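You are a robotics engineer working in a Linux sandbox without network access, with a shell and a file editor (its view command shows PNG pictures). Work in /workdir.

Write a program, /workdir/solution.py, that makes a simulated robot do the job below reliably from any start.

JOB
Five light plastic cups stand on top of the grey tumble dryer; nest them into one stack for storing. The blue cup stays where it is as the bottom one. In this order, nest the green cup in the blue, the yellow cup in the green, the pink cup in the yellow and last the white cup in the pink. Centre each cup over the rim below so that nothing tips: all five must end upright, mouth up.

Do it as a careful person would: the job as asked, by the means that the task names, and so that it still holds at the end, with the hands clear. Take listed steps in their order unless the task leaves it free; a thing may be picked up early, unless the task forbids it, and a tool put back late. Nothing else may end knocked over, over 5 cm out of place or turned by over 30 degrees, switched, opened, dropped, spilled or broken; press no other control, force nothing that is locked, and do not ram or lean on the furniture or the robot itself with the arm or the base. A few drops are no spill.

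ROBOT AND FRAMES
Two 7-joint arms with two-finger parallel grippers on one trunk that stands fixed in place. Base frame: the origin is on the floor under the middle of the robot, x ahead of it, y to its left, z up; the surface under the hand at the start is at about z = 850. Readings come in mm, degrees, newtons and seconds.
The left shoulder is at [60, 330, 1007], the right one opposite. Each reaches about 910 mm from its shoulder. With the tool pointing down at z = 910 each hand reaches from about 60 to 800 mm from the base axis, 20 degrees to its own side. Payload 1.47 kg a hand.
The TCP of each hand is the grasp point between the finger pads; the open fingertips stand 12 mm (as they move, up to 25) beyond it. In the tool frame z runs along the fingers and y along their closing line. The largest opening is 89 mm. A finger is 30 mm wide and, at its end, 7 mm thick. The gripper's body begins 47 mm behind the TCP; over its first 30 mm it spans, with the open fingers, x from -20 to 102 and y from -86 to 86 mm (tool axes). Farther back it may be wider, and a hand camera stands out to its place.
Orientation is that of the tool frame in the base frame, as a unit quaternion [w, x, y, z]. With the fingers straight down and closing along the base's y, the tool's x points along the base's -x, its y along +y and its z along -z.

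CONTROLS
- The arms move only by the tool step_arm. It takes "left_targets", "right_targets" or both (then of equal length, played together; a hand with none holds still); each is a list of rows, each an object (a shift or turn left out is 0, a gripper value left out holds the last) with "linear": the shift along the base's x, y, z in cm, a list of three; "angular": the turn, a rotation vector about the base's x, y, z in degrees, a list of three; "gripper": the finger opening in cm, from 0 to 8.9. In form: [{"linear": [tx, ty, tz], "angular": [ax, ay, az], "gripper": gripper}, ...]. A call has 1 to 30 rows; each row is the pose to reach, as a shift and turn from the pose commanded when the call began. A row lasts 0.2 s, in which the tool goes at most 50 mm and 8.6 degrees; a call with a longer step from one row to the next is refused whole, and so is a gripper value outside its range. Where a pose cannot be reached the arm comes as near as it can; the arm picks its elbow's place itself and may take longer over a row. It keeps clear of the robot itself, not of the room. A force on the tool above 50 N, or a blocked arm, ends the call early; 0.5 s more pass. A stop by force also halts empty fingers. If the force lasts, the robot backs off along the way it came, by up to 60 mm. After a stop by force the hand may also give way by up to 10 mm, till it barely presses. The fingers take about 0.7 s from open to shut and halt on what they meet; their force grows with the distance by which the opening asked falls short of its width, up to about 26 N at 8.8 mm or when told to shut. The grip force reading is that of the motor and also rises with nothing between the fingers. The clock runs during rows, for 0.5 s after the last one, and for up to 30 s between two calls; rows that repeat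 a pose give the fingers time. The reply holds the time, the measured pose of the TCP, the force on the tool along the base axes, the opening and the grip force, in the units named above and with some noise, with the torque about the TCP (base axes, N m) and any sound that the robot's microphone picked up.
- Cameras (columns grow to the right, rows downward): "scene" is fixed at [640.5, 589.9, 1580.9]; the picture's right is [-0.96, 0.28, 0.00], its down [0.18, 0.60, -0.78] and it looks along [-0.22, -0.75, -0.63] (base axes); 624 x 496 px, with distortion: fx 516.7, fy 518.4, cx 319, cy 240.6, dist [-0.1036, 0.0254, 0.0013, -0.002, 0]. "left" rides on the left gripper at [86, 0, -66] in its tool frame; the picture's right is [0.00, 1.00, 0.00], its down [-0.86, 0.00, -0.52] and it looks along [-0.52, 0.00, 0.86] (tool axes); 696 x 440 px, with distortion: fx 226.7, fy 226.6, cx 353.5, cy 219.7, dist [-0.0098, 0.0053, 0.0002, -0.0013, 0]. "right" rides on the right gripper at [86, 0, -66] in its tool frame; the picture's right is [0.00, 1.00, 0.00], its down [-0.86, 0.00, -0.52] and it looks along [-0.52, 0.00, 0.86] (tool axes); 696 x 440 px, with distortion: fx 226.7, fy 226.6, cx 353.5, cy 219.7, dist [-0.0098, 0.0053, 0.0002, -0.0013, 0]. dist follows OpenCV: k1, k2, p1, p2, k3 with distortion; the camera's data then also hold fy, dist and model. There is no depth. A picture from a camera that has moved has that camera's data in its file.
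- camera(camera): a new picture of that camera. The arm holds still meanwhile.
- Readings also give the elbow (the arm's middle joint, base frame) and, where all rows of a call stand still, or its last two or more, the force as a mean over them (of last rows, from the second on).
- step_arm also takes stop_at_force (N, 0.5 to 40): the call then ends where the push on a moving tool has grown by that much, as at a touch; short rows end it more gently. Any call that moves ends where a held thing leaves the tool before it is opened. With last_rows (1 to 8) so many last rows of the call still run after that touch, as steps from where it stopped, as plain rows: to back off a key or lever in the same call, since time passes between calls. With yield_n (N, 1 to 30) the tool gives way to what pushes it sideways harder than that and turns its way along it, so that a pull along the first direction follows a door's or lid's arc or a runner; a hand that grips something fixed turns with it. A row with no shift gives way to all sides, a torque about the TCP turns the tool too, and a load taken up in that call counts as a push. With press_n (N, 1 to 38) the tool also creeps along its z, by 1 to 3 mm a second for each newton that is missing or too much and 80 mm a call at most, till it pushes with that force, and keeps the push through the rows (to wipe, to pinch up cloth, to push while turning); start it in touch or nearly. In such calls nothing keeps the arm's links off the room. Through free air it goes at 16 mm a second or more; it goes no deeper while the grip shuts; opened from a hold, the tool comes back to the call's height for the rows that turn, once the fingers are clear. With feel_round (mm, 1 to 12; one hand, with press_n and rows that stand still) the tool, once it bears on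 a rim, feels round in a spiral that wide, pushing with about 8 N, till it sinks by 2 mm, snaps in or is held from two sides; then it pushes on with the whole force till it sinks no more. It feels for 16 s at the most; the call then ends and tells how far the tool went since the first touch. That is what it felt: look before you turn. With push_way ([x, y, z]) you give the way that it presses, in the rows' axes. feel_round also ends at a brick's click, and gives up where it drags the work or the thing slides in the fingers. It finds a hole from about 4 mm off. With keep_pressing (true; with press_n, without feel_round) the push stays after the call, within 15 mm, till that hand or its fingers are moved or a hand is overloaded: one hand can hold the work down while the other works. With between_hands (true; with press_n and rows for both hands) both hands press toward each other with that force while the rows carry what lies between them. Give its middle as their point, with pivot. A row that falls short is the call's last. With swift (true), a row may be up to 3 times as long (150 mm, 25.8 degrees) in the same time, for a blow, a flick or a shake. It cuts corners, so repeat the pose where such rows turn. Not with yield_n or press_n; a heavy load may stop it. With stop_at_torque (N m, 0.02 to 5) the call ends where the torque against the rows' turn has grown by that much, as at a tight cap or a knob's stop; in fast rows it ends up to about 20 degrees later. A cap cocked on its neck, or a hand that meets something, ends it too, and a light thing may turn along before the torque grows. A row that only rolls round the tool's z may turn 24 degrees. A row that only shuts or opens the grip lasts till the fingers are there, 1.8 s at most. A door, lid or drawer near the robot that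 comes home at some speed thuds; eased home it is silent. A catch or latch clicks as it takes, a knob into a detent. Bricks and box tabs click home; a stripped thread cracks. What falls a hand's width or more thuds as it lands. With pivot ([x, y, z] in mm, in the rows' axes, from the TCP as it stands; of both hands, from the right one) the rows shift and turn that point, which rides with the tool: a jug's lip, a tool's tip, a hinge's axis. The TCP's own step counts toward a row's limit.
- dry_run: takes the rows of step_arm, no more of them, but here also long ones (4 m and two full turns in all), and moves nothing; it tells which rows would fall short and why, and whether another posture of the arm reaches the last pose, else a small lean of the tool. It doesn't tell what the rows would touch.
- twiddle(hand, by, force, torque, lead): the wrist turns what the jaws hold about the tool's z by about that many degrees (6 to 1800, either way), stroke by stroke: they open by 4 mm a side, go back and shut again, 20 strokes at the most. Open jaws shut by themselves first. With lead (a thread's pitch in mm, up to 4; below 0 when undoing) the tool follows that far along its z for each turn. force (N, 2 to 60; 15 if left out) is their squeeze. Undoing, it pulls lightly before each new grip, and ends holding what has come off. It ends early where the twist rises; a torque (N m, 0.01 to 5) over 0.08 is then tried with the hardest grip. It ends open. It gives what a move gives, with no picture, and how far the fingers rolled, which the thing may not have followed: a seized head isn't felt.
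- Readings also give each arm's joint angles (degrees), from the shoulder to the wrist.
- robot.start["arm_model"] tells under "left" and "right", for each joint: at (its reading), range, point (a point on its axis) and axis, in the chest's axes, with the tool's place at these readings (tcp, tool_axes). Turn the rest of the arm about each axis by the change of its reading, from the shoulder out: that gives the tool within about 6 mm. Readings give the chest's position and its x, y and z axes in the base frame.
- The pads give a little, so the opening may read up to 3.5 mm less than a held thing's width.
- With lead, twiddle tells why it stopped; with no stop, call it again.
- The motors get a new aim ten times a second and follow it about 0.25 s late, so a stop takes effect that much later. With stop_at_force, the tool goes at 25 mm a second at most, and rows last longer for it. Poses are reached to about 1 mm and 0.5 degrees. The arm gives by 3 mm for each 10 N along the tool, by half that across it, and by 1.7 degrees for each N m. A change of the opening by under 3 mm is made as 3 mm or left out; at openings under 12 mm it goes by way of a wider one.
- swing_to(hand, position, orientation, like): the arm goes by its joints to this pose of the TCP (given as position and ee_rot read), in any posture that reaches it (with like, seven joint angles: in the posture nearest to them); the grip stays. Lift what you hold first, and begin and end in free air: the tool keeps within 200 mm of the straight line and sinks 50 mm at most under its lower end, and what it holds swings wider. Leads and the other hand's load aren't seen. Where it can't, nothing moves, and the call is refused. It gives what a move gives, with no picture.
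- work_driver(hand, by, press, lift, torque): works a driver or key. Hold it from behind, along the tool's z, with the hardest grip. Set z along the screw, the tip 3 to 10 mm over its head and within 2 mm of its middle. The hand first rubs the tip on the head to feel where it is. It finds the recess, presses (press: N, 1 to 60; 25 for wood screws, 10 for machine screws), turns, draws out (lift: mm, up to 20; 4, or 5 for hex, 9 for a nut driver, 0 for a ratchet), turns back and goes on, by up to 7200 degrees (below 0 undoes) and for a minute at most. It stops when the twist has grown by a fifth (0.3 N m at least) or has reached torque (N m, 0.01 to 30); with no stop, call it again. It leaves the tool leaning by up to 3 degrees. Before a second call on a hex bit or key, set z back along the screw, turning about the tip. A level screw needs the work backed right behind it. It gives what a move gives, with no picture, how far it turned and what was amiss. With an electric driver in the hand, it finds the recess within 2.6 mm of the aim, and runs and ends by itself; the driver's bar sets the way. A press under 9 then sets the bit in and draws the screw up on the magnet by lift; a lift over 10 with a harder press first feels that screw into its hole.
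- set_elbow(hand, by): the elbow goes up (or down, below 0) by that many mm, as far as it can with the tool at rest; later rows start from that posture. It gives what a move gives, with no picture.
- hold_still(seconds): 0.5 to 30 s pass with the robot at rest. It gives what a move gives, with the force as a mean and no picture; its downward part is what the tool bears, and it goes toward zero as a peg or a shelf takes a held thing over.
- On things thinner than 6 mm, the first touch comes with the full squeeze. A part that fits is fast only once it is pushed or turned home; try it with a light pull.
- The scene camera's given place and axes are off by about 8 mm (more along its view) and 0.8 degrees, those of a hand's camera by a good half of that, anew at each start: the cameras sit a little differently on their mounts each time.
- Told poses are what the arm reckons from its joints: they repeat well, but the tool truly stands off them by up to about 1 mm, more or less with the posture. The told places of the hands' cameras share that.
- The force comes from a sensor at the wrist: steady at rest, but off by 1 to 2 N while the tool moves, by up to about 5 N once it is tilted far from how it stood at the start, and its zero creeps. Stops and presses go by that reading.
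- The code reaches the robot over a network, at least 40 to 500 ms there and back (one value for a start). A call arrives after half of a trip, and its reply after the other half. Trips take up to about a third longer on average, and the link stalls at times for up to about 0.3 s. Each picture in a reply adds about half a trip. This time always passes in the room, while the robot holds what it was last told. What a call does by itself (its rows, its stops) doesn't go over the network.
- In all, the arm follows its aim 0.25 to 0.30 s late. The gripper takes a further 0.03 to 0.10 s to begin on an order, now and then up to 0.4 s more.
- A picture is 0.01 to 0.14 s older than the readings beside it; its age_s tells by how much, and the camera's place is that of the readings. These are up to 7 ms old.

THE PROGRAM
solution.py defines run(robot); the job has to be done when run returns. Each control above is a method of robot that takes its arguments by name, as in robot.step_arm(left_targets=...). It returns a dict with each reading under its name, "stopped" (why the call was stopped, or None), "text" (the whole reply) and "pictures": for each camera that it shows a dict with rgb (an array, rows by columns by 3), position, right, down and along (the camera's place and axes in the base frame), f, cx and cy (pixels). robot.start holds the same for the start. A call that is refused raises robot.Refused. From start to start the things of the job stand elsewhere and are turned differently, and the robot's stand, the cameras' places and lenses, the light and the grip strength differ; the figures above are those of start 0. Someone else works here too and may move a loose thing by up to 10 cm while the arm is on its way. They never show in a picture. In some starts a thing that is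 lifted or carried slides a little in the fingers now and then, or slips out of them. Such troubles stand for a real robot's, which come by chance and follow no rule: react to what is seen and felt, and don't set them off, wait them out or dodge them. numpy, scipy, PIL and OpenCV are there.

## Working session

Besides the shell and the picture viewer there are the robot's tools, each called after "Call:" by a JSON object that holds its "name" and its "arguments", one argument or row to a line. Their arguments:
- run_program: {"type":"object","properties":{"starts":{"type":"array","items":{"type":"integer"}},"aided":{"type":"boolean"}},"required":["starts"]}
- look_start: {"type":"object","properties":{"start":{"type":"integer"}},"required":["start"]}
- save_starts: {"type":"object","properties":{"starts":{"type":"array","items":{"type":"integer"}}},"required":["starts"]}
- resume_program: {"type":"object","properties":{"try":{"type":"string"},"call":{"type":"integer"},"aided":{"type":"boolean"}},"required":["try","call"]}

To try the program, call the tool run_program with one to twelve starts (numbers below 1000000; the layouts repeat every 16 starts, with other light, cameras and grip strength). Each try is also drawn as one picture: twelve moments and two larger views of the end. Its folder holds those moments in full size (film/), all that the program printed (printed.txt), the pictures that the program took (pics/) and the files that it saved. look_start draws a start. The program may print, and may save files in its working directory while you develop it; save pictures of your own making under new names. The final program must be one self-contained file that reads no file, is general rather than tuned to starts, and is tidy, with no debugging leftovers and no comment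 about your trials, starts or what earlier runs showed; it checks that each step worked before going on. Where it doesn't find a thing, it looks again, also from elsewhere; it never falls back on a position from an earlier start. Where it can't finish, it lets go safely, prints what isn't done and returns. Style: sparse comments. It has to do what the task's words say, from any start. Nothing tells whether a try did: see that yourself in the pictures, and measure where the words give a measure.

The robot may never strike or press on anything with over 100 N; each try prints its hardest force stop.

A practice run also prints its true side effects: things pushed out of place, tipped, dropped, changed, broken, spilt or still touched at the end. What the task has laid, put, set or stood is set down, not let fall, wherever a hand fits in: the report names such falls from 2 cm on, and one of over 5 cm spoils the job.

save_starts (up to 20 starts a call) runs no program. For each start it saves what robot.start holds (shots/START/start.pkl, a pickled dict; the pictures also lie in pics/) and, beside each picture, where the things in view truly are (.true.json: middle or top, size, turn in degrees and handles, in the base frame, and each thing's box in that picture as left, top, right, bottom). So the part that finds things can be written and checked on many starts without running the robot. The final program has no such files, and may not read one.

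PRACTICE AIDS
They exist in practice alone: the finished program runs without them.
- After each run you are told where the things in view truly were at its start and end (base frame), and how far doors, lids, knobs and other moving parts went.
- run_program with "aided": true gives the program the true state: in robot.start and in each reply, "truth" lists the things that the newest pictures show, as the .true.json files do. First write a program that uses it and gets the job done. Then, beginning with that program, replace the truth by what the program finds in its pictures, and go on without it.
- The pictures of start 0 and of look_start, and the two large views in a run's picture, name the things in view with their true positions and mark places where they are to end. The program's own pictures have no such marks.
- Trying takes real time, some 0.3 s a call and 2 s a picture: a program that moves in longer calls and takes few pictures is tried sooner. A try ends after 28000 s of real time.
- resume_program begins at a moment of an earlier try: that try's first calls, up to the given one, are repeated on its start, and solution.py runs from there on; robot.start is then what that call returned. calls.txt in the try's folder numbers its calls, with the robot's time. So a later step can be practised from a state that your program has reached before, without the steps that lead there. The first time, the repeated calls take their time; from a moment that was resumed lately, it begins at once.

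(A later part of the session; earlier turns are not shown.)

Call:
{"name": "run_program", "arguments": {
  "starts": [0],
  "aided": true
}}

```text
start 0: the program ran to its end; ended at 20 s after 19 calls; force stops 0; side effects: none; picture: runs/002_start0/film.png
truly, at the start (base frame, mm): rinsing cup middle [742.0, 68.0, 894.0], turned 51.0 degrees; rinsing cup middle [571.0, 2.0, 894.0], turned -31.0 degrees; rinsing cup middle [421.0, 79.0, 894.0], turned -68.0 degrees; rinsing cup middle [759.0, -212.0, 894.0], turned -115.0 degrees; rinsing cup middle [404.0, -55.0, 894.0], turned -9.0 degrees
truly, at the end (base frame, mm): rinsing cup middle [742.0, 68.0, 894.0], turned 51.0 degrees; rinsing cup middle [571.0, 2.0, 894.0], turned -31.0 degrees; rinsing cup middle [571.0, 2.0, 948.0], turned -68.0 degrees; rinsing cup middle [759.0, -212.0, 894.0], turned -115.0 degrees; rinsing cup middle [404.0, -55.0, 894.0], turned -9.0 degrees; tumble dryer program dial middle [615.0, 145.0, 776.0], turned to -0.0 degrees (shut 0.0, open 315.0); tumble dryer power button middle [460.0, 136.0, 760.0], slid to -0.0 (shut 0.0, open 2.0); tumble dryer water tank middle [798.0, 62.0, 768.0], slid to 0.0 (shut 0.0, open 200.0); tumble dryer start button middle [355.0, 136.0, 760.0], slid to -0.0 (shut 0.0, open 2.0)
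truly, parts that move: tumble dryer power button slides from 0 (shut) to 2 (open) mm: -0 at the start, -0 to -0 on the way, -0 at the end; tumble dryer start button slides from 0 (shut) to 2 (open) mm: -0 at the start, -0 to -0 on the way, -0 at the end; tumble dryer program dial turns from 0 (shut) to 315 (open) degrees: -0 at the start, -0 to -0 on the way, -0 at the end; tumble dryer water tank slides from 0 (shut) to 200 (open) mm: 0 at the start, 0 to 0 on the way, 0 at the end
[460.0, 138.0, 760.0]], 'moves': 'slides', 'axis': [0.0, -1.0, 0.0], 'now': -0.0, 'shut_open': [0.0, 2.0]}, {'name': 'tumble dryer water tank', 'centre': [798.0, 62.0, 768.0], 'handles': [[800.0, 158.0, 751.0]], 'moves': 'slides', 'axis': [0.0, 1.0, 0.0], 'now': 0.0, 'shut_open': [0.0, 200.0]}, {'name': 'tumble dryer start button', 'centre': [355.0, 136.0, 760.0], 'handles': [[355.0, 138.0, 760.0]], 'moves': 'slides', 'axis': [0.0, -1.0, 0.0], 'now': -0.0, 'shut_open': [0.0, 2.0]}]
{'stopped': None, 'text': 'right hand would fall short: row 1 (row 1: the arm is stretched; short by 59.0 mm and 0.0 degrees; no clear posture reaches the last pose from here; it does with the tool turned by [21.0, -21.0, 0.0] degrees about the base axes)', 'right hand would fall short': 'row 1 (row 1: the arm is stretched; short by 59.0 mm and 0.0 degrees; no clear posture reaches the last pose from here; it does with the tool turned by [21.0, -21.0, 0.0] degrees about the base axes)', 'truth': [{'name': 'rinsing cup', 'centre': [742.0, 68.0, 894.0], 'size': [74.0, 72.0, 88.0], 'yaw': 51.0, 'tilt': 0, 'foot_top_z': [850.0, 938.0]}, {'name': 'rinsing cup', 'centre': [571.0, 2.0, 894.0], 'size': [74.0, 72.0, 88.0], 'yaw': -31.0, 'tilt': 0, 'foot_top_z': [850.0, 938.0]}, {'name': 'rinsing cup', 'centre': [571.0, 2.0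, 948.0], 'size': [74.0, 72.0, 88.0], 'yaw': -68.0, 'tilt': 0, 'foot_top_z': [904.0, 992.0]}, {'name': 'rinsing cup', 'centre': [759.0, -212.0, 894.0], 'size': [74.0, 72.0, 88.0], 'yaw': -115.0, 'tilt': 0, 'foot_top_z': [850.0, 938.0]}, {'name': 'rinsing cup', 'centre': [404.0, -55.0, 894.0], 'size': [74.0, 72.0, 88.0], 'yaw': -9.0, 'tilt': 0, 'foot_top_z': [850.0, 938.0]}, {'name': 'tumble dryer program dial', 'centre': [615.0, 145.0, 776.0], 'handles': [[615.0, 147.0, 776.0]], 'moves': 'turns', 'axis': [0.0, -1.0, 0.0], 'pivot': [615.0, 134.0, 776.0], 'now': -0.0, 'shut_open': [0.0, 315.0]}, {'name': 'tumble dryer power button', 'centre': [460.0, 136.0, 760.0], 'handles': [[460.0, 138.0, 760.0]], 'moves': 'slides', 'axis': [0.0, -1.0, 0.0], 'now': -0.0, 'shut_open': [0.0, 2.0]}, {'name': 'tumble dryer water tank', 'centre': [798.0, 62.0, 768.0], 'handles': [[800.0, 158.0, 751.0]], 'moves': 'slides', 'axis': [0.0, 1.0, 0.0], 'now': 0.0, 'shut_open': [0.0, 200.0]}, {'name': 'tumble dryer start button', 'centre': [355.0, 136.0, 760.0], 'handles': [[355.0, 138.0, 760.0]], 'moves': 'slides', 'axis': [0.0, -1.0, 0.0], 'now': -0.0, 'shut_open': [0.0, 2.0]}], 'pictures': {}}
```

```bash
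cd /workdir/runs/002_start0; ls . pics film; grep -v "^\[{" printed.txt | cut -c1-260 | head -90; cat calls.txt | cut -c1-150|head -8
```

```text
.:
calls.txt
film
film.png
pics
printed.txt
solution.py

film:
00_0s.png
01_0s.png
02_4s.png
03_4s.png
04_9s.png
05_9s.png
06_14s.png
07_14s.png
08_17s.png
09_17s.png
10_20s.png
11_20s.png

pics:
000_left.json
000_left.png
000_right.json
000_right.png
000_scene.json
000_scene.png
002_left.json
002_left.png
005_scene.json
005_scene.png
014_scene.json
014_scene.png
017_scene.json
017_scene.png
left [ 421.   79. 1050.] None -> 1.8 [420.9, 79.5, 1050.5] [0.1, 0.1, 0.3] 88.8 0.0 None []
t: 1.8
left_position: [420.9, 79.5, 1050.5]
left_ee_rot: [0.0, -0.001, 1.0, 0.0]
left_wrist_force: [0.1, 0.1, 0.3]
left_moment: [-0.02, 0.02, 0.01]
left_grip_width: 88.8
left_grasp_force: 0.0
left_joint angles: [43.7, -7.8, -8.3, 111.7, -1.2, 76.1, -144.2]
left_elbow: [74.1, 328.0, 1304.2]
right_position: [336.7, -199.9, 1237.2]
right_ee_rot: [0.0, 0.0, 1.0, 0.001]
right_wrist_force: [0.0, 0.3, -0.3]
right_moment: [-0.05, 0.0, 0.0]
right_grip_width: 88.8
right_grasp_force: 0.0
right_joint angles: [76.3, -29.6, -29.7, 93.1, -15.3, 112.3, -136.1]
right_elbow: [60.1, -438.0, 1284.1]
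left joints allow a turn about the tool's z of: [30.0, -320.0]
chest position: [-0.4, 0.2, 1006.9]
chest axes: [[1.0, 0.0, 0.0001], [0.0, 1.0, 0.0], [-0.0001, 0.0, 1.0]]
dict_keys(['stopped', 'text', 't', 'left_position', 'left_ee_rot', 'left_wrist_force', 'left_moment', 'left_grip_width', 'left_grasp_force', 'left_joint angles', 'left_elbow', 'right_position', 'right_ee_rot', 'right_wrist_force', 'right_moment', 'right_grip_w
taken
dict_keys(['stopped', 'text', 'taken', 'truth', 'pictures'])
left [421.  79. 980.] None -> 2.9 [420.8, 79.1, 980.1] [-0.3, -0.1, -0.1] 88.8 0.1 None []
left [421.  79. 936.] None -> 3.9 [420.9, 78.9, 936.2] [-0.2, 0.2, 0.1] 88.8 0.0 None []
left [421.  79. 936.] 80 -> 5.4 [420.9, 79.0, 936.2] [-0.1, 0.3, 0.1] 79.9 0.0 None []
left [421.  79. 936.] 76 -> 6.6 [420.9, 79.0, 936.2] [-0.2, 0.2, -0.1] 75.9 0.1 None []
left [421.  79. 936.] 73 -> 7.8 [420.9, 79.0, 936.2] [-0.2, 0.2, 0.1] 73.3 0.8 None []
left [421.  79. 936.] 70 -> 9.2 [420.9, 78.9, 936.5] [0.2, 0.3, 0.8] 73.3 15.9 None []
left [421.  79. 936.] 67 -> 10.4 [420.9, 78.9, 936.5] [-0.1, 0.1, 1.0] 73.3 15.7 None []
left [ 421.   79. 1050.] None -> 12.0 [421.0, 79.4, 1050.0] [-0.1, -0.1, -0.5] 73.3 15.8 None []
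left [ 571.    2. 1050.] None -> 13.9 [571.6, 2.1, 1050.3] [-0.2, -0.1, -0.4] 73.3 15.7 None []
left [ 571.    2. 1000.] None -> 15.4 [570.9, 2.3, 999.8] [-0.1, 0.0, -0.1] 73.3 15.9 None []
left [571.   2. 945.] None -> 16.9 [571.2, 1.9, 990.5] [-0.2, 0.0, -0.2] 73.3 15.3 stopped in row 4 (left hand): the force on the tool changed by as much as was asked; the commanded pose now lies on the row's line, as far along as the tool got []
t: 16.9
left_position: [571.2, 1.9, 990.5]
left_ee_rot: [0.0, -0.001, 1.0, 0.0]
left_wrist_force: [-0.2, 0.0, -0.2]
left_moment: [0.0, -0.08, 0.0]
left_grip_width: 73.3
left_grasp_force: 15.3
left_joint angles: [39.5, 27.3, -9.3, 76.8, 4.3, 76.2, -149.7]
left_elbow: [205.1, 222.2, 1243.0]
right_position: [336.8, -200.0, 1237.1]
right_ee_rot: [0.0, 0.0, 1.0, 0.001]
right_wrist_force: [0.5, -0.1, -0.4]
right_moment: [0.01, 0.07, -0.01]
right_grip_width: 88.8
right_grasp_force: 0.0
right_joint angles: [76.3, -29.6, -29.7, 93.1, -15.3, 112.3, -136.1]
right_elbow: [60.1, -438.0, 1284.1]
left joints allow a turn about the tool's z of: [30.0, -350.0]
chest position: [-0.3, 0.2, 1006.9]
chest axes: [[1.0, 0.0, 0.0], [0.0, 1.0, 0.0], [0.0, 0.0, 1.0]]
stopped in row 4 (left hand): the force on the tool changed by as much as was asked; the commanded pose now lies on the row's line, as far along as the tool got
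left [571.2   1.9 990.5] 89 -> 18.3 [571.2, 1.9, 990.5] [-0.2, -0.1, -0.4] 88.8 0.1 None []
left [ 571.    2. 1100.] None -> 19.9 [571.0, 1.6, 1099.9] [0.0, 0.1, 0.1] 88.8 0.1 None []
{'stopped': None, 'text': 'right hand would fall short: row 1 (row 1: the arm is stretched; short by 59.0 mm and 0.0 degrees; no clear posture reaches the last pose from here; it does with the tool turned by [21.0, -21.0, 0.0] degrees about the base axes)', 'r
1 1.8 s step_arm
2 1.9 s camera
3 2.9 s step_arm
4 3.9 s step_arm
5 4.0 s camera
6 5.4 s step_arm
7 6.6 s step_arm
8 7.8 s step_arm
```

View /workdir/runs/002_start0/film.png

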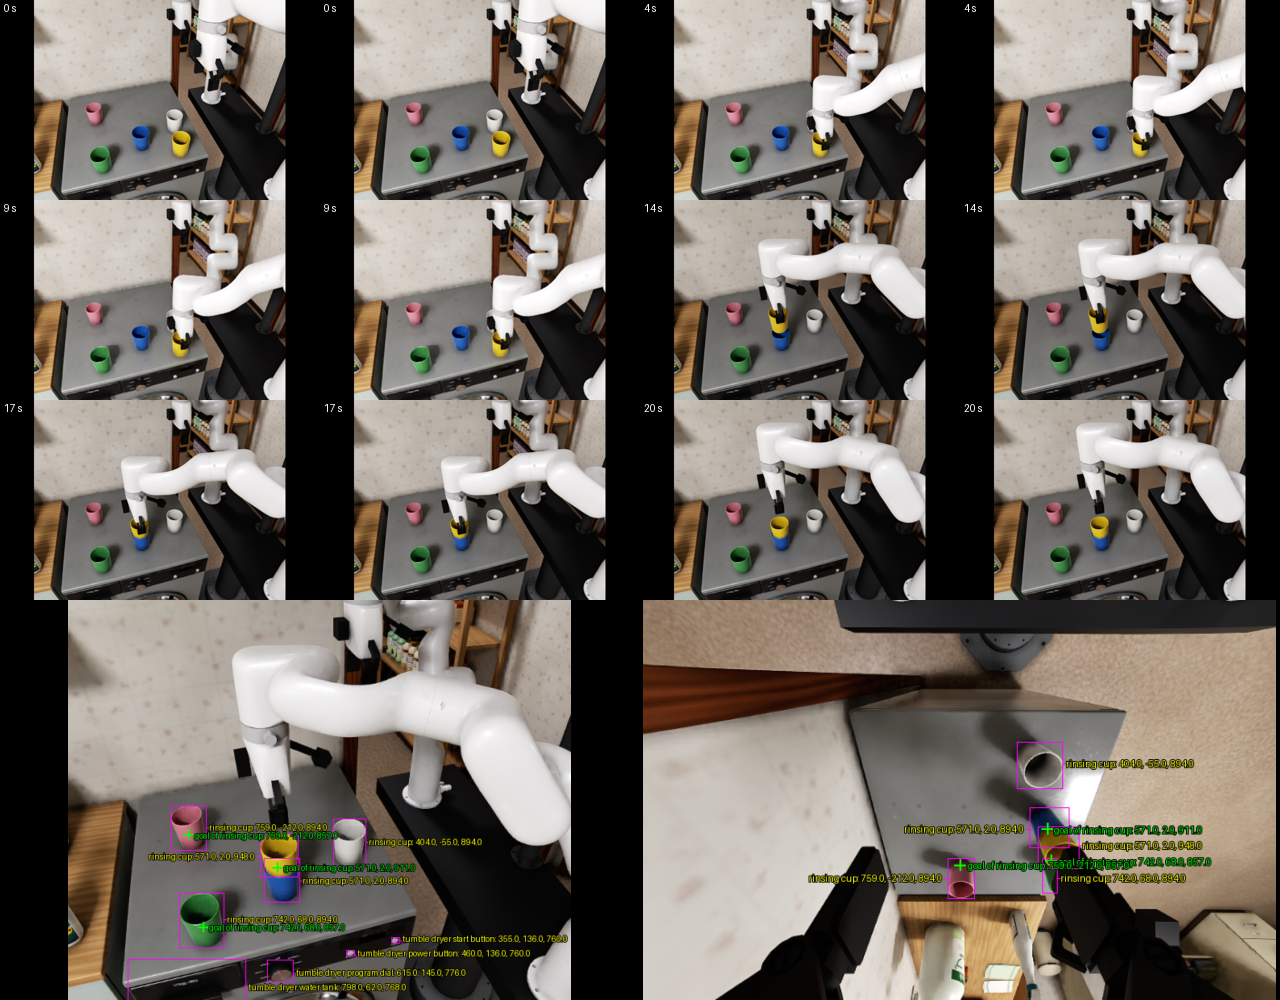

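```bash
cd /workdir/runs/002_start0; python3 -c "
import cv2,numpy as np
a=cv2.imread('pics/002_left.png');b=cv2.imread('pics/017_scene.png');c=cv2.imread('pics/005_scene.png')
a=cv2.resize(a,None,fx=2,fy=2,interpolation=cv2.INTER_CUBIC)
b=cv2.resize(b[60:400,170:402],None,fx=3,fy=3,interpolation=cv2.INTER_CUBIC)
c=cv2.resize(c[70:410,250:482],None,fx=3,fy=3,interpolation=cv2.INTER_CUBIC)
cv2.imwrite('/tmp/v.png',np.vstack([a[:700],np.hstack([b,c])]))"
```

```text
(no output)
```

View /tmp/v.png

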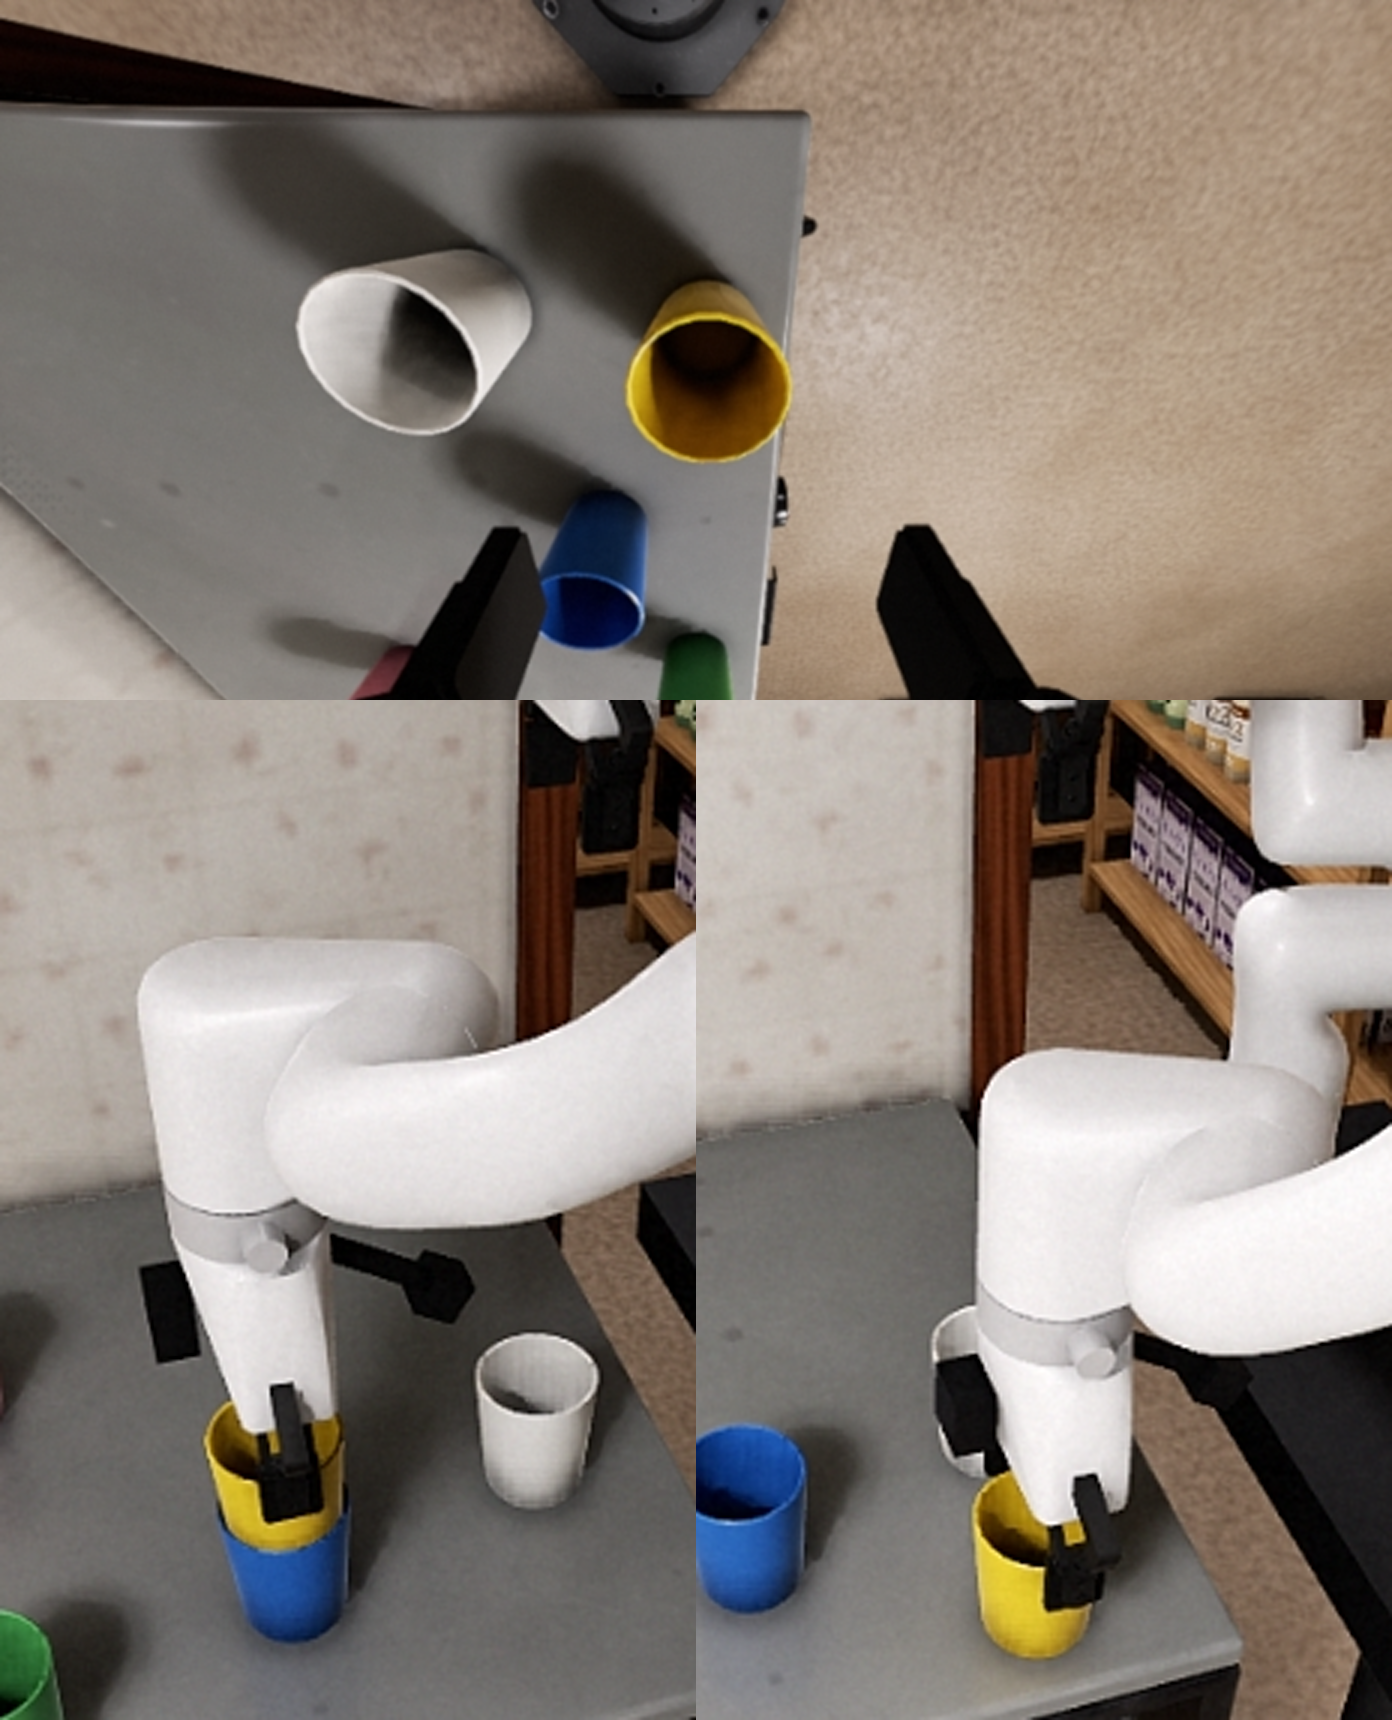

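```bash
cd /workdir; cat > dev/probe_head.py <<'E'
import numpy as np, pickle
from scipy.spatial.transform import Rotation as Rot
def rot(q): return Rot.from_quat([q[1],q[2],q[3],q[0]])
z=lambda v:np.array([0,0,v])
class P:
    def __init__(s,robot):
        s.robot=robot
        s.cmd={h:(np.array(robot.start[h+'_position']),rot(robot.start[h+'_ee_rot'])) for h in('left','right')}
    def move(s,h,p,R=None,g=None,step=40,hold=0,say=True,**kw):
        p0,R0=s.cmd[h]; p=np.array(p,float); R=R0 if R is None else R
        rv=(R*R0.inv()).as_rotvec(degrees=True)
        n=max(1,int(np.ceil(max(np.linalg.norm(p-p0)/step,np.linalg.norm(rv)/8))))
        rows=[{'linear':list((p-p0)*k/n/10),'angular':list(rv*k/n)} for k in list(range(1,n+1))+[n]*hold]
        if g is not None:
            for r in rows: r['gripper']=g/10
        r=s.robot.step_arm(**{h+'_targets':rows},**kw); s.r=r
        s.cmd[h]=(p,R) if not r['stopped'] else (np.array(r[h+'_position']),R)
        if say: print(h,p,g,'->',r['t'],r[h+'_position'],r[h+'_wrist_force'],r[h+'_grip_width'],r[h+'_grasp_force'],(r['stopped'] or '')[:60],r[h+'_joint angles'])
        return r
    def cups(s,*idx):
        T=[t for t in s.r['truth'] if t['name']=='rinsing cup']
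        print('    ',[(T[i]['centre'],T[i]['yaw'],T[i]['tilt']) for i in idx if i<len(T)])
E
cat dev/probe_head.py > solution.py; cat >> solution.py <<'E'
def run(robot):
    a=P(robot); m=a.move
    y=np.array([421,79,0.]);b=np.array([571,2,0.])
    R0=a.cmd['left'][1]
    m('left',y+z(1000));m('left',y+z(930));m('left',y+z(930),g=70,hold=3)
    m('left',y+z(1050));m('left',b+z(1050))
    for yaw in range(0,45,5):
        R=Rot.from_euler('z',yaw,degrees=True)*R0
        m('left',b+z(1000),R,say=False)
        m('left',b+z(945),step=5,stop_at_force=3); a.cups(1,2)
    m('left',b+z(945),step=2,stop_at_force=12); a.cups(1,2)
    m('left',b+z(1050)); a.cups(1,2)
    for off in (2,4,6,8):
        m('left',b+z(1050)+[0,off,0],say=False)
        m('left',b+z(945)+[0,off,0],step=5,stop_at_force=3); a.cups(1,2)
        b[:2]=[t for t in a.r['truth'] if t['name']=='rinsing cup'][1]['centre'][:2]
        m('left',a.cmd['left'][0]*[1,1,0]+z(1050),say=False); a.cups(1,2)
E
```

```text
(no output)
```

Call:
{"name": "run_program", "arguments": {
  "starts": [0],
  "aided": true
}}

```text
start 0: the program ran to its end; ended at 57 s after 37 calls; force stops 0; side effects: cup tipped; cup was pushed out of place; yellow cup is still touched; picture: runs/003_start0/film.png
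truly, at the start (base frame, mm): rinsing cup middle [742.0, 68.0, 894.0], turned 51.0 degrees; rinsing cup middle [571.0, 2.0, 894.0], turned -31.0 degrees; rinsing cup middle [421.0, 79.0, 894.0], turned -68.0 degrees; rinsing cup middle [759.0, -212.0, 894.0], turned -115.0 degrees; rinsing cup middle [404.0, -55.0, 894.0], turned -9.0 degrees
truly, at the end (base frame, mm): rinsing cup middle [742.0, 68.0, 894.0], turned 51.0 degrees; rinsing cup middle [478.0, 48.0, 883.0], turned 64.0 degrees; rinsing cup middle [475.0, 56.0, 1017.0], turned -29.0 degrees; rinsing cup middle [759.0, -212.0, 894.0], turned -115.0 degrees; rinsing cup middle [404.0, -55.0, 894.0], turned -9.0 degrees; tumble dryer power button middle [460.0, 136.0, 760.0], slid to -0.0 (shut 0.0, open 2.0); tumble dryer program dial middle [615.0, 145.0, 776.0], turned to -0.0 degrees (shut 0.0, open 315.0); tumble dryer start button middle [355.0, 136.0, 760.0], slid to -0.0 (shut 0.0, open 2.0); tumble dryer water tank middle [798.0, 62.0, 768.0], slid to 0.0 (shut 0.0, open 200.0)
truly, parts that move: tumble dryer power button slides from 0 (shut) to 2 (open) mm: -0 at the start, -0 to -0 on the way, -0 at the end; tumble dryer start button slides from 0 (shut) to 2 (open) mm: -0 at the start, -0 to -0 on the way, -0 at the end; tumble dryer program dial turns from 0 (shut) to 315 (open) degrees: -0 at the start, -0 to -0 on the way, -0 at the end; tumble dryer water tank slides from 0 (shut) to 200 (open) mm: 0 at the start, 0 to 0 on the way, 0 at the end
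e -> 25.5 [570.7, 1.7, 983.6] [0.1, 0.0, 0.2] 73.3 18.1 stopped in row 5 (left hand): the force on the tool changed  [40.3, 27.6, -10.3, 77.5, 4.9, 75.5, -120.2]
     [([571.0, 2.0, 894.0], -2.0, 0), ([571.0, 2.0, 948.0], -38.0, 0)]
left [571.   2. 945.] None -> 27.9 [570.8, 3.5, 983.6] [-0.3, 0.2, 0.2] 73.3 18.1 stopped in row 5 (left hand): the force on the tool changed  [40.5, 27.1, -10.6, 78.4, 4.8, 74.8, -115.3]
     [([571.0, 4.0, 894.0], 3.0, 0), ([571.0, 4.0, 948.0], -33.0, 0)]
left [571.   2. 945.] None -> 30.4 [571.3, 0.9, 983.5] [-0.3, 0.1, 0.2] 73.3 17.4 stopped in row 6 (left hand): the force on the tool changed  [40.7, 27.6, -10.7, 77.6, 5.0, 75.2, -110.1]
     [([571.0, 1.0, 894.0], 8.0, 0), ([572.0, 1.0, 948.0], -28.0, 0)]
left [571.   2. 945.] None -> 32.4 [571.1, 0.7, 983.0] [-0.4, 0.2, 0.4] 73.3 18.1 stopped in row 7 (left hand): the force on the tool changed  [40.5, 27.5, -10.4, 77.9, 4.9, 74.8, -110.1]
     [([571.0, 1.0, 894.0], 8.0, 0), ([571.0, 1.0, 948.0], -28.0, 0)]
left [ 571.    2. 1050.] None -> 33.5 [570.4, 2.5, 1050.8] [-0.4, 0.0, -0.4] 73.3 18.0  [39.1, 28.2, -9.7, 65.6, 4.6, 86.5, -109.7]
     [([570.0, 3.0, 962.0], 8.0, 1), ([570.0, 3.0, 1016.0], -28.0, 1)]
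left [571.   4. 945.] None -> 39.1 [570.6, 4.5, 944.5] [-0.4, 0.1, -0.1] 73.3 17.8  [38.9, 27.7, -8.3, 83.6, 4.1, 69.0, -110.0]
     [([480.0, 40.0, 884.0], 61.0, 86), ([570.0, 5.0, 910.0], -28.0, 1)]
     [([480.0, 40.0, 884.0], 61.0, 86), ([570.0, 5.0, 1016.0], -28.0, 1)]
left [480.  44. 945.] None -> 45.5 [480.2, 44.1, 998.1] [-0.4, 0.0, -0.1] 73.3 17.8 stopped in row 12 (left hand): the force on the tool changed [42.7, 6.4, -9.0, 104.3, 1.0, 69.4, -106.6]
     [([481.0, 48.0, 883.0], 64.0, 86), ([479.0, 44.0, 963.0], -29.0, 3)]
     [([481.0, 48.0, 883.0], 64.0, 86), ([478.0, 44.0, 1016.0], -29.0, 3)]
left [481.  54. 945.] None -> 50.5 [481.2, 54.4, 997.2] [-0.3, 0.0, -0.3] 73.3 17.8 stopped in row 12 (left hand): the force on the tool changed [41.2, 5.4, -8.3, 105.5, 0.8, 69.1, -107.4]
     [([479.0, 48.0, 883.0], 64.0, 86), ([479.0, 54.0, 963.0], -29.0, 4)]
     [([479.0, 48.0, 883.0], 64.0, 86), ([478.0, 55.0, 1017.0], -29.0, 4)]
left [479.  56. 945.] None -> 56.1 [478.0, 55.5, 997.1] [-0.4, -0.2, -0.4] 73.3 17.6 stopped in row 13 (left hand): the force on the tool changed [40.3, 4.8, -7.3, 106.3, 0.6, 68.9, -107.2]
     [([478.0, 48.0, 883.0], 64.0, 86), ([475.0, 55.0, 963.0], -29.0, 5)]
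     [([478.0, 48.0, 883.0], 64.0, 86), ([475.0, 56.0, 1017.0], -29.0, 5)]
```

```bash
cd /workdir/runs; ls; cut -c1-150 $(ls -d */ | tail -1)printed.txt
```

```text
002_start0
003_start0
left [ 421.   79. 1000.] None -> 2.0 [420.8, 79.4, 1000.3] [-0.5, 0.3, 0.2] 88.8 0.0  [43.5, -6.9, -8.3, 119.0, -1.1, 67.9, -144.3]
left [421.  79. 930.] None -> 3.0 [420.7, 79.4, 929.5] [-0.3, 0.3, 0.1] 88.8 0.1  [43.0, -3.2, -8.1, 127.0, -0.5, 56.3, -144.7]
left [421.  79. 930.] 70 -> 4.6 [420.5, 79.4, 930.0] [-0.2, 0.0, 0.1] 73.3 17.8  [43.0, -3.3, -8.1, 127.0, -0.6, 56.4, -144.6]
left [ 421.   79. 1050.] None -> 5.8 [420.5, 79.2, 1049.7] [0.3, -0.4, -0.5] 73.3 17.9  [42.4, -7.7, -7.1, 111.6, -1.0, 76.2, -144.3]
left [ 571.    2. 1050.] None -> 7.3 [571.1, 1.7, 1050.2] [0.0, -0.1, -0.2] 73.3 18.1  [39.6, 28.8, -10.6, 64.7, 5.1, 87.0, -149.9]
left [571.   2. 945.] None -> 9.9 [571.5, 1.5, 984.1] [-0.2, -0.2, 0.2] 73.3 17.8 stopped in row 5 (left hand): the force on the tool changed  [39.6, 
     [([572.0, 1.0, 894.0], -31.0, 0), ([572.0, 1.0, 948.0], -68.0, 0)]
left [571.   2. 945.] None -> 12.5 [570.7, 2.1, 983.9] [0.0, -0.2, 0.3] 73.3 18.1 stopped in row 6 (left hand): the force on the tool changed  [39.7, 
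     [([571.0, 2.0, 894.0], -26.0, 0), ([571.0, 2.0, 948.0], -63.0, 0)]
left [571.   2. 945.] None -> 15.1 [570.8, 2.3, 984.0] [0.2, 0.1, 0.5] 73.3 17.9 stopped in row 6 (left hand): the force on the tool changed  [39.8, 2
     [([571.0, 2.0, 894.0], -21.0, 0), ([571.0, 2.0, 948.0], -58.0, 0)]
left [571.   2. 945.] None -> 17.7 [571.7, 1.5, 983.9] [0.2, 0.1, -0.1] 73.3 17.6 stopped in row 6 (left hand): the force on the tool changed  [39.9, 
     [([572.0, 2.0, 894.0], -16.0, 0), ([572.0, 2.0, 948.0], -53.0, 0)]
left [571.   2. 945.] None -> 20.3 [570.2, 2.6, 983.5] [-0.1, 0.0, 0.5] 73.3 17.9 stopped in row 6 (left hand): the force on the tool changed  [40.1, 
     [([571.0, 3.0, 894.0], -11.0, 0), ([571.0, 3.0, 948.0], -48.0, 0)]
left [571.   2. 945.] None -> 22.9 [572.0, 1.4, 983.9] [0.2, 0.4, 0.1] 73.3 18.4 stopped in row 6 (left hand): the force on the tool changed  [40.1, 2
     [([572.0, 2.0, 894.0], -7.0, 0), ([572.0, 2.0, 948.0], -43.0, 0)]
left [571.   2. 945.] None -> 25.5 [570.7, 1.7, 983.6] [0.1, 0.0, 0.2] 73.3 18.1 stopped in row 5 (left hand): the force on the tool changed  [40.3, 2
     [([571.0, 2.0, 894.0], -2.0, 0), ([571.0, 2.0, 948.0], -38.0, 0)]
left [571.   2. 945.] None -> 27.9 [570.8, 3.5, 983.6] [-0.3, 0.2, 0.2] 73.3 18.1 stopped in row 5 (left hand): the force on the tool changed  [40.5, 
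     [([571.0, 4.0, 894.0], 3.0, 0), ([571.0, 4.0, 948.0], -33.0, 0)]
left [571.   2. 945.] None -> 30.4 [571.3, 0.9, 983.5] [-0.3, 0.1, 0.2] 73.3 17.4 stopped in row 6 (left hand): the force on the tool changed  [40.7, 
     [([571.0, 1.0, 894.0], 8.0, 0), ([572.0, 1.0, 948.0], -28.0, 0)]
left [571.   2. 945.] None -> 32.4 [571.1, 0.7, 983.0] [-0.4, 0.2, 0.4] 73.3 18.1 stopped in row 7 (left hand): the force on the tool changed  [40.5, 
     [([571.0, 1.0, 894.0], 8.0, 0), ([571.0, 1.0, 948.0], -28.0, 0)]
left [ 571.    2. 1050.] None -> 33.5 [570.4, 2.5, 1050.8] [-0.4, 0.0, -0.4] 73.3 18.0  [39.1, 28.2, -9.7, 65.6, 4.6, 86.5, -109.7]
     [([570.0, 3.0, 962.0], 8.0, 1), ([570.0, 3.0, 1016.0], -28.0, 1)]
left [571.   4. 945.] None -> 39.1 [570.6, 4.5, 944.5] [-0.4, 0.1, -0.1] 73.3 17.8  [38.9, 27.7, -8.3, 83.6, 4.1, 69.0, -110.0]
     [([480.0, 40.0, 884.0], 61.0, 86), ([570.0, 5.0, 910.0], -28.0, 1)]
     [([480.0, 40.0, 884.0], 61.0, 86), ([570.0, 5.0, 1016.0], -28.0, 1)]
left [480.  44. 945.] None -> 45.5 [480.2, 44.1, 998.1] [-0.4, 0.0, -0.1] 73.3 17.8 stopped in row 12 (left hand): the force on the tool changed [42.7
     [([481.0, 48.0, 883.0], 64.0, 86), ([479.0, 44.0, 963.0], -29.0, 3)]
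     [([481.0, 48.0, 883.0], 64.0, 86), ([478.0, 44.0, 1016.0], -29.0, 3)]
left [481.  54. 945.] None -> 50.5 [481.2, 54.4, 997.2] [-0.3, 0.0, -0.3] 73.3 17.8 stopped in row 12 (left hand): the force on the tool changed [41.2
     [([479.0, 48.0, 883.0], 64.0, 86), ([479.0, 54.0, 963.0], -29.0, 4)]
     [([479.0, 48.0, 883.0], 64.0, 86), ([478.0, 55.0, 1017.0], -29.0, 4)]
left [479.  56. 945.] None -> 56.1 [478.0, 55.5, 997.1] [-0.4, -0.2, -0.4] 73.3 17.6 stopped in row 13 (left hand): the force on the tool changed [40.
     [([478.0, 48.0, 883.0], 64.0, 86), ([475.0, 55.0, 963.0], -29.0, 5)]
     [([478.0, 48.0, 883.0], 64.0, 86), ([475.0, 56.0, 1017.0], -29.0, 5)]
```

```bash
cd /workdir; cat >> dev/probe_head.py <<'E'
def tool(az,tilt):
    # camera on top
    return Rot.from_euler('z',az,degrees=True)*Rot.from_euler('y',-tilt,degrees=True)*Rot.from_euler('x',180,degrees=True)
def quat(R):
    q=R.as_quat(); return [float(q[3]),float(q[0]),float(q[1]),float(q[2])]
def swing(a,h,p,R,like=None):
    kw={} if like is None else {'like':like}
    r=a.robot.swing_to(hand=h,position=[float(v) for v in p],orientation=quat(R),**kw); a.r=r
    a.cmd[h]=(np.array(p,float),R); print('swing',r['t'],r[h+'_position'],r[h+'_joint angles'],r['stopped'])
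def snap(a,c,name):
    r=a.robot.camera(camera=c)
    pickle.dump((r['pictures'][c],{k:v for k,v in a.r.items() if k!='pictures'},a.robot.start['arm_model']),open(name+'.pkl','wb'))
E
cat dev/probe_head.py > solution.py; cat >> solution.py <<'E'
def run(robot):
    a=P(robot); m=a.move
    g=np.array([742,68,0.]);b=np.array([571,2,0.])
    swing(a,'right',[380,-120,1130],tool(70,100))
    for i,az in enumerate([160,70,-20]):
        swing(a,'left',[450,130,1100],tool(az,0)); snap(a,'right',f'hand{i}'); snap(a,'scene',f'arm{i}')
    swing(a,'right',[380,-280,1150],tool(45,60))
    R=tool(-22,45)
    m('left',g+z(1030),R); snap(a,'left','pre'); snap(a,'scene','arm3')
    m('left',g+z(926));m('left',g+z(926),g=70,hold=3); a.cups(0,1)
    snap(a,'left','held0'); snap(a,'scene','arm4')
    m('left',g+z(1040));m('left',b+z(1040),tool(-32,45)); a.cups(0,1)
    snap(a,'left','held1'); snap(a,'right','held2'); snap(a,'scene','held3')
    for ax in ([0.53,0.848,0],[0.848,-0.53,0]):
      for off in (2,3,4,5,6,7):
        o=np.array(ax)*off
        m('left',b+z(1025)+o,say=False)
        m('left',b+z(998)+o,step=3,stop_at_force=2); a.cups(0,1)
        m('left',b+z(1025)+o,say=False); a.cups(0,1)
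        b[:2]=[t for t in a.r['truth'] if t['name']=='rinsing cup'][1]['centre'][:2]
E
```

```text
(no output)
```

Call:
{"name": "run_program", "arguments": {
  "starts": [0],
  "aided": true
}}

```text
start 0: the program ran to its end; ended at 67 s after 59 calls; force stops 0; side effects: green cup is still touched; picture: runs/004_start0/film.png
truly, at the start (base frame, mm): rinsing cup middle [742.0, 68.0, 894.0], turned 51.0 degrees; rinsing cup middle [571.0, 2.0, 894.0], turned -31.0 degrees; rinsing cup middle [421.0, 79.0, 894.0], turned -68.0 degrees; rinsing cup middle [759.0, -212.0, 894.0], turned -115.0 degrees; rinsing cup middle [404.0, -55.0, 894.0], turned -9.0 degrees
truly, at the end (base frame, mm): rinsing cup middle [590.0, -2.0, 993.0], turned 41.0 degrees; rinsing cup middle [582.0, 2.0, 894.0], turned -31.0 degrees; rinsing cup middle [421.0, 79.0, 894.0], turned -68.0 degrees; rinsing cup middle [759.0, -212.0, 894.0], turned -115.0 degrees; rinsing cup middle [404.0, -55.0, 894.0], turned -9.0 degrees; tumble dryer program dial middle [615.0, 145.0, 776.0], turned to -0.0 degrees (shut 0.0, open 315.0); tumble dryer power button middle [460.0, 136.0, 760.0], slid to -0.0 (shut 0.0, open 2.0); tumble dryer water tank middle [798.0, 62.0, 768.0], slid to 0.0 (shut 0.0, open 200.0); tumble dryer start button middle [355.0, 136.0, 760.0], slid to -0.0 (shut 0.0, open 2.0)
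truly, parts that move: tumble dryer start button slides from 0 (shut) to 2 (open) mm: -0 at the start, -0 to -0 on the way, -0 at the end; tumble dryer power button slides from 0 (shut) to 2 (open) mm: -0 at the start, -0 to -0 on the way, -0 at the end; tumble dryer program dial turns from 0 (shut) to 315 (open) degrees: -0 at the start, -0 to -0 on the way, -0 at the end; tumble dryer water tank slides from 0 (shut) to 200 (open) mm: 0 at the start, 0 to 0 on the way, 0 at the end; spray bottle trigger turns from 0 (shut) to 20 (open) degrees: -0 at the start, -0 to -0 on the way, -0 at the end
 changed  [-14.8, 4.2, 45.4, 127.2, -10.7, 4.8, 7.5]
     [([578.0, 14.0, 982.0], 41.0, 0), ([575.0, 9.0, 894.0], -32.0, 0)]
     [([578.0, 13.0, 993.0], 41.0, 0), ([575.0, 9.0, 894.0], -32.0, 0)]
left [578.71   14.936 998.   ] None -> 44.7 [578.4, 15.2, 1014.4] [-0.4, -0.1, 0.7] 72.3 17.4 stopped in row 6 (left hand): the force on the tool changed  [-15.2, 4.1, 45.7, 127.4, -9.6, 4.7, 6.4]
     [([579.0, 15.0, 982.0], 41.0, 0), ([575.0, 9.0, 894.0], -32.0, 0)]
     [([579.0, 14.0, 993.0], 41.0, 0), ([575.0, 9.0, 894.0], -32.0, 0)]
left [576.696   7.94  998.   ] None -> 48.6 [576.6, 7.9, 997.7] [-0.2, -0.5, -0.4] 72.3 17.4  [-9.3, 6.6, 39.1, 127.3, -22.1, 2.8, 17.5]
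     [([577.0, 8.0, 966.0], 41.0, 0), ([575.0, 8.0, 894.0], -32.0, 0)]
     [([577.0, 8.0, 993.0], 41.0, 0), ([575.0, 8.0, 894.0], -32.0, 0)]
left [577.544   6.41  998.   ] None -> 52.6 [577.3, 5.7, 998.0] [-0.4, -0.8, -0.5] 72.3 17.5  [-8.9, 6.9, 38.8, 126.7, -23.4, 3.1, 18.7]
     [([577.0, 5.0, 966.0], 41.0, 0), ([576.0, 7.0, 894.0], -32.0, 0)]
     [([578.0, 7.0, 992.0], 41.0, 0), ([576.0, 7.0, 894.0], -32.0, 0)]
left [579.392   4.88  998.   ] None -> 56.2 [579.5, 5.3, 1010.0] [-0.3, -0.9, 0.1] 72.3 17.2 stopped in row 7 (left hand): the force on the tool changed  [-11.6, 6.0, 42.2, 125.8, -19.1, 4.9, 15.0]
     [([582.0, 4.0, 978.0], 41.0, 3), ([582.0, 3.0, 894.0], -31.0, 0)]
     [([582.0, 3.0, 993.0], 41.0, 3), ([582.0, 3.0, 894.0], -31.0, 0)]
left [5.8624e+02 3.5000e-01 9.9800e+02] None -> 59.5 [586.0, -0.5, 1013.8] [0.0, -0.7, 0.4] 72.3 17.4 stopped in row 6 (left hand): the force on the tool changed  [-10.0, 7.5, 40.8, 123.6, -21.5, 6.0, 17.0]
     [([589.0, -2.0, 982.0], 41.0, 3), ([582.0, 3.0, 894.0], -31.0, 0)]
     [([589.0, 0.0, 993.0], 41.0, 3), ([582.0, 3.0, 894.0], -31.0, 0)]
left [ 5.87088e+02 -1.80000e-01  9.98000e+02] None -> 62.9 [587.1, -0.2, 1013.6] [-0.4, -0.8, 0.8] 72.3 18.0 stopped in row 6 (left hand): the force on the tool changed  [-9.9, 7.6, 40.6, 123.4, -21.5, 6.1, 16.8]
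     [([590.0, -1.0, 982.0], 41.0, 3), ([582.0, 3.0, 894.0], -31.0, 0)]
     [([589.0, -1.0, 993.0], 41.0, 3), ([582.0, 3.0, 894.0], -31.0, 0)]
left [ 5.87936e+02 -7.10000e-01  9.98000e+02] None -> 66.2 [588.0, -0.4, 1013.7] [-0.9, -0.4, 0.6] 72.3 17.4 stopped in row 6 (left hand): the force on the tool changed  [-9.6, 7.8, 40.3, 123.2, -21.7, 6.2, 17.0]
     [([590.0, -2.0, 982.0], 41.0, 3), ([582.0, 2.0, 894.0], -31.0, 0)]
     [([590.0, -2.0, 993.0], 41.0, 3), ([582.0, 2.0, 894.0], -31.0, 0)]
```

```bash
cd /workdir/runs; d=$(ls -d */ | tail -1); ls $d; cut -c1-190 ${d}printed.txt | sed 's/stopped in row.*changed/STOP/'
```

```text
arm0.pkl
arm1.pkl
arm2.pkl
arm3.pkl
arm4.pkl
calls.txt
film
film.png
hand0.pkl
hand1.pkl
hand2.pkl
held0.pkl
held1.pkl
held2.pkl
held3.pkl
pics
pre.pkl
printed.txt
solution.py
swing 3.0 [379.9, -119.8, 1129.4] [44.2, -50.3, -36.4, 163.2, 99.9, 50.6, -135.5] None
swing 4.3 [449.8, 129.7, 1099.4] [64.4, -8.9, -33.8, 103.1, -4.8, 84.7, -168.7] None
swing 9.7 [450.2, 130.2, 1099.7] [-74.9, -50.1, 63.3, 99.5, 44.7, 103.6, 60.2] None
swing 11.8 [450.0, 130.0, 1099.1] [-14.9, -9.7, 37.9, 103.3, 6.0, 84.5, 2.0] None
swing 13.5 [375.6, -170.9, 1144.2] [20.2, -54.9, -21.8, 160.2, 76.8, 54.8, -107.1] stopped (right hand): the arm was blocked; the commanded pose is now the measured one
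left [ 742.   68. 1030.] None -> 15.7 [741.7, 67.4, 1029.8] [-0.3, -0.7, 0.0] 88.8 0.0  [-3.6, 26.8, 27.8, 94.5, -27.3, 17.9, 17.5]
left [742.  68. 926.] None -> 17.1 [741.8, 66.8, 927.1] [0.6, -0.4, 0.0] 88.8 0.2  [5.4, 33.8, 14.6, 98.9, -35.7, 4.1, 26.9]
left [742.  68. 926.] 70 -> 18.9 [741.9, 67.8, 926.2] [-0.1, -0.6, 0.4] 72.3 17.3  [5.2, 33.8, 14.6, 98.9, -35.6, 4.1, 26.7]
     [([742.0, 68.0, 894.0], 50.0, 0), ([571.0, 2.0, 894.0], -31.0, 0)]
left [ 742.   68. 1040.] None -> 20.4 [741.4, 67.8, 1040.5] [-0.3, 0.0, -0.5] 72.3 17.8  [-5.2, 26.4, 29.9, 93.8, -27.8, 19.3, 17.5]
left [ 571.    2. 1040.] None -> 22.2 [570.7, 1.8, 1039.5] [-0.2, -0.3, -0.8] 72.3 17.8  [-13.4, 1.0, 45.9, 125.3, -4.7, 8.9, 4.4]
     [([571.0, 2.0, 1008.0], 40.0, 0), ([571.0, 2.0, 894.0], -31.0, 0)]
left [572.06    3.696 998.   ] None -> 25.7 [571.6, 3.1, 998.0] [-0.1, -0.3, -0.3] 72.3 17.3  [-7.6, 6.0, 38.0, 127.5, -23.5, 3.0, 19.6]
     [([572.0, 3.0, 966.0], 40.0, 0), ([571.0, 3.0, 894.0], -31.0, 0)]
     [([572.0, 4.0, 993.0], 41.0, 0), ([571.0, 3.0, 894.0], -31.0, 0)]
left [572.59    5.544 998.   ] None -> 29.6 [572.2, 5.2, 997.8] [-0.5, -0.7, -0.4] 72.3 17.5  [-8.4, 6.0, 38.6, 127.7, -22.5, 2.8, 18.5]
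     [([573.0, 5.0, 966.0], 41.0, 0), ([572.0, 4.0, 894.0], -31.0, 0)]
     [([572.0, 5.0, 994.0], 40.0, 0), ([572.0, 4.0, 894.0], -31.0, 0)]
left [574.12    7.392 998.   ] None -> 33.8 [574.0, 7.0, 997.6] [-0.5, -0.6, -0.2] 72.3 17.9  [-8.8, 6.1, 38.9, 127.6, -22.0, 2.8, 17.8]
     [([574.0, 7.0, 966.0], 40.0, 0), ([573.0, 6.0, 894.0], -31.0, 0)]
     [([574.0, 7.0, 993.0], 40.0, 0), ([573.0, 6.0, 894.0], -31.0, 0)]
left [575.65  10.24 998.  ] None -> 37.9 [574.9, 10.1, 997.6] [-0.3, -0.6, -0.4] 72.3 17.7  [-9.8, 6.0, 39.7, 127.9, -20.3, 2.6, 16.0]
     [([575.0, 10.0, 966.0], 41.0, 0), ([575.0, 9.0, 894.0], -32.0, 0)]
     [([576.0, 9.0, 993.0], 41.0, 0), ([575.0, 9.0, 894.0], -32.0, 0)]
left [578.18   14.088 998.   ] None -> 41.4 [578.2, 13.4, 1014.3] [-0.2, -0.5, 0.3] 72.3 18.1 STOP  [-14.8, 4.2, 45.4, 127.2, -10.7, 4.
     [([578.0, 14.0, 982.0], 41.0, 0), ([575.0, 9.0, 894.0], -32.0, 0)]
     [([578.0, 13.0, 993.0], 41.0, 0), ([575.0, 9.0, 894.0], -32.0, 0)]
left [578.71   14.936 998.   ] None -> 44.7 [578.4, 15.2, 1014.4] [-0.4, -0.1, 0.7] 72.3 17.4 STOP  [-15.2, 4.1, 45.7, 127.4, -9.6, 4.7
     [([579.0, 15.0, 982.0], 41.0, 0), ([575.0, 9.0, 894.0], -32.0, 0)]
     [([579.0, 14.0, 993.0], 41.0, 0), ([575.0, 9.0, 894.0], -32.0, 0)]
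left [576.696   7.94  998.   ] None -> 48.6 [576.6, 7.9, 997.7] [-0.2, -0.5, -0.4] 72.3 17.4  [-9.3, 6.6, 39.1, 127.3, -22.1, 2.8, 17.5]
     [([577.0, 8.0, 966.0], 41.0, 0), ([575.0, 8.0, 894.0], -32.0, 0)]
     [([577.0, 8.0, 993.0], 41.0, 0), ([575.0, 8.0, 894.0], -32.0, 0)]
left [577.544   6.41  998.   ] None -> 52.6 [577.3, 5.7, 998.0] [-0.4, -0.8, -0.5] 72.3 17.5  [-8.9, 6.9, 38.8, 126.7, -23.4, 3.1, 18.7]
     [([577.0, 5.0, 966.0], 41.0, 0), ([576.0, 7.0, 894.0], -32.0, 0)]
     [([578.0, 7.0, 992.0], 41.0, 0), ([576.0, 7.0, 894.0], -32.0, 0)]
left [579.392   4.88  998.   ] None -> 56.2 [579.5, 5.3, 1010.0] [-0.3, -0.9, 0.1] 72.3 17.2 STOP  [-11.6, 6.0, 42.2, 125.8, -19.1, 4.9
     [([582.0, 4.0, 978.0], 41.0, 3), ([582.0, 3.0, 894.0], -31.0, 0)]
     [([582.0, 3.0, 993.0], 41.0, 3), ([582.0, 3.0, 894.0], -31.0, 0)]
left [5.8624e+02 3.5000e-01 9.9800e+02] None -> 59.5 [586.0, -0.5, 1013.8] [0.0, -0.7, 0.4] 72.3 17.4 STOP  [-10.0, 7.5, 40.8, 123.6, -
     [([589.0, -2.0, 982.0], 41.0, 3), ([582.0, 3.0, 894.0], -31.0, 0)]
     [([589.0, 0.0, 993.0], 41.0, 3), ([582.0, 3.0, 894.0], -31.0, 0)]
left [ 5.87088e+02 -1.80000e-01  9.98000e+02] None -> 62.9 [587.1, -0.2, 1013.6] [-0.4, -0.8, 0.8] 72.3 18.0 STOP  [-9.9, 7.6, 40.6, 12
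     [([590.0, -1.0, 982.0], 41.0, 3), ([582.0, 3.0, 894.0], -31.0, 0)]
     [([589.0, -1.0, 993.0], 41.0, 3), ([582.0, 3.0, 894.0], -31.0, 0)]
left [ 5.87936e+02 -7.10000e-01  9.98000e+02] None -> 66.2 [588.0, -0.4, 1013.7] [-0.9, -0.4, 0.6] 72.3 17.4 STOP  [-9.6, 7.8, 40.3, 12
     [([590.0, -2.0, 982.0], 41.0, 3), ([582.0, 2.0, 894.0], -31.0, 0)]
     [([590.0, -2.0, 993.0], 41.0, 3), ([582.0, 2.0, 894.0], -31.0, 0)]
```

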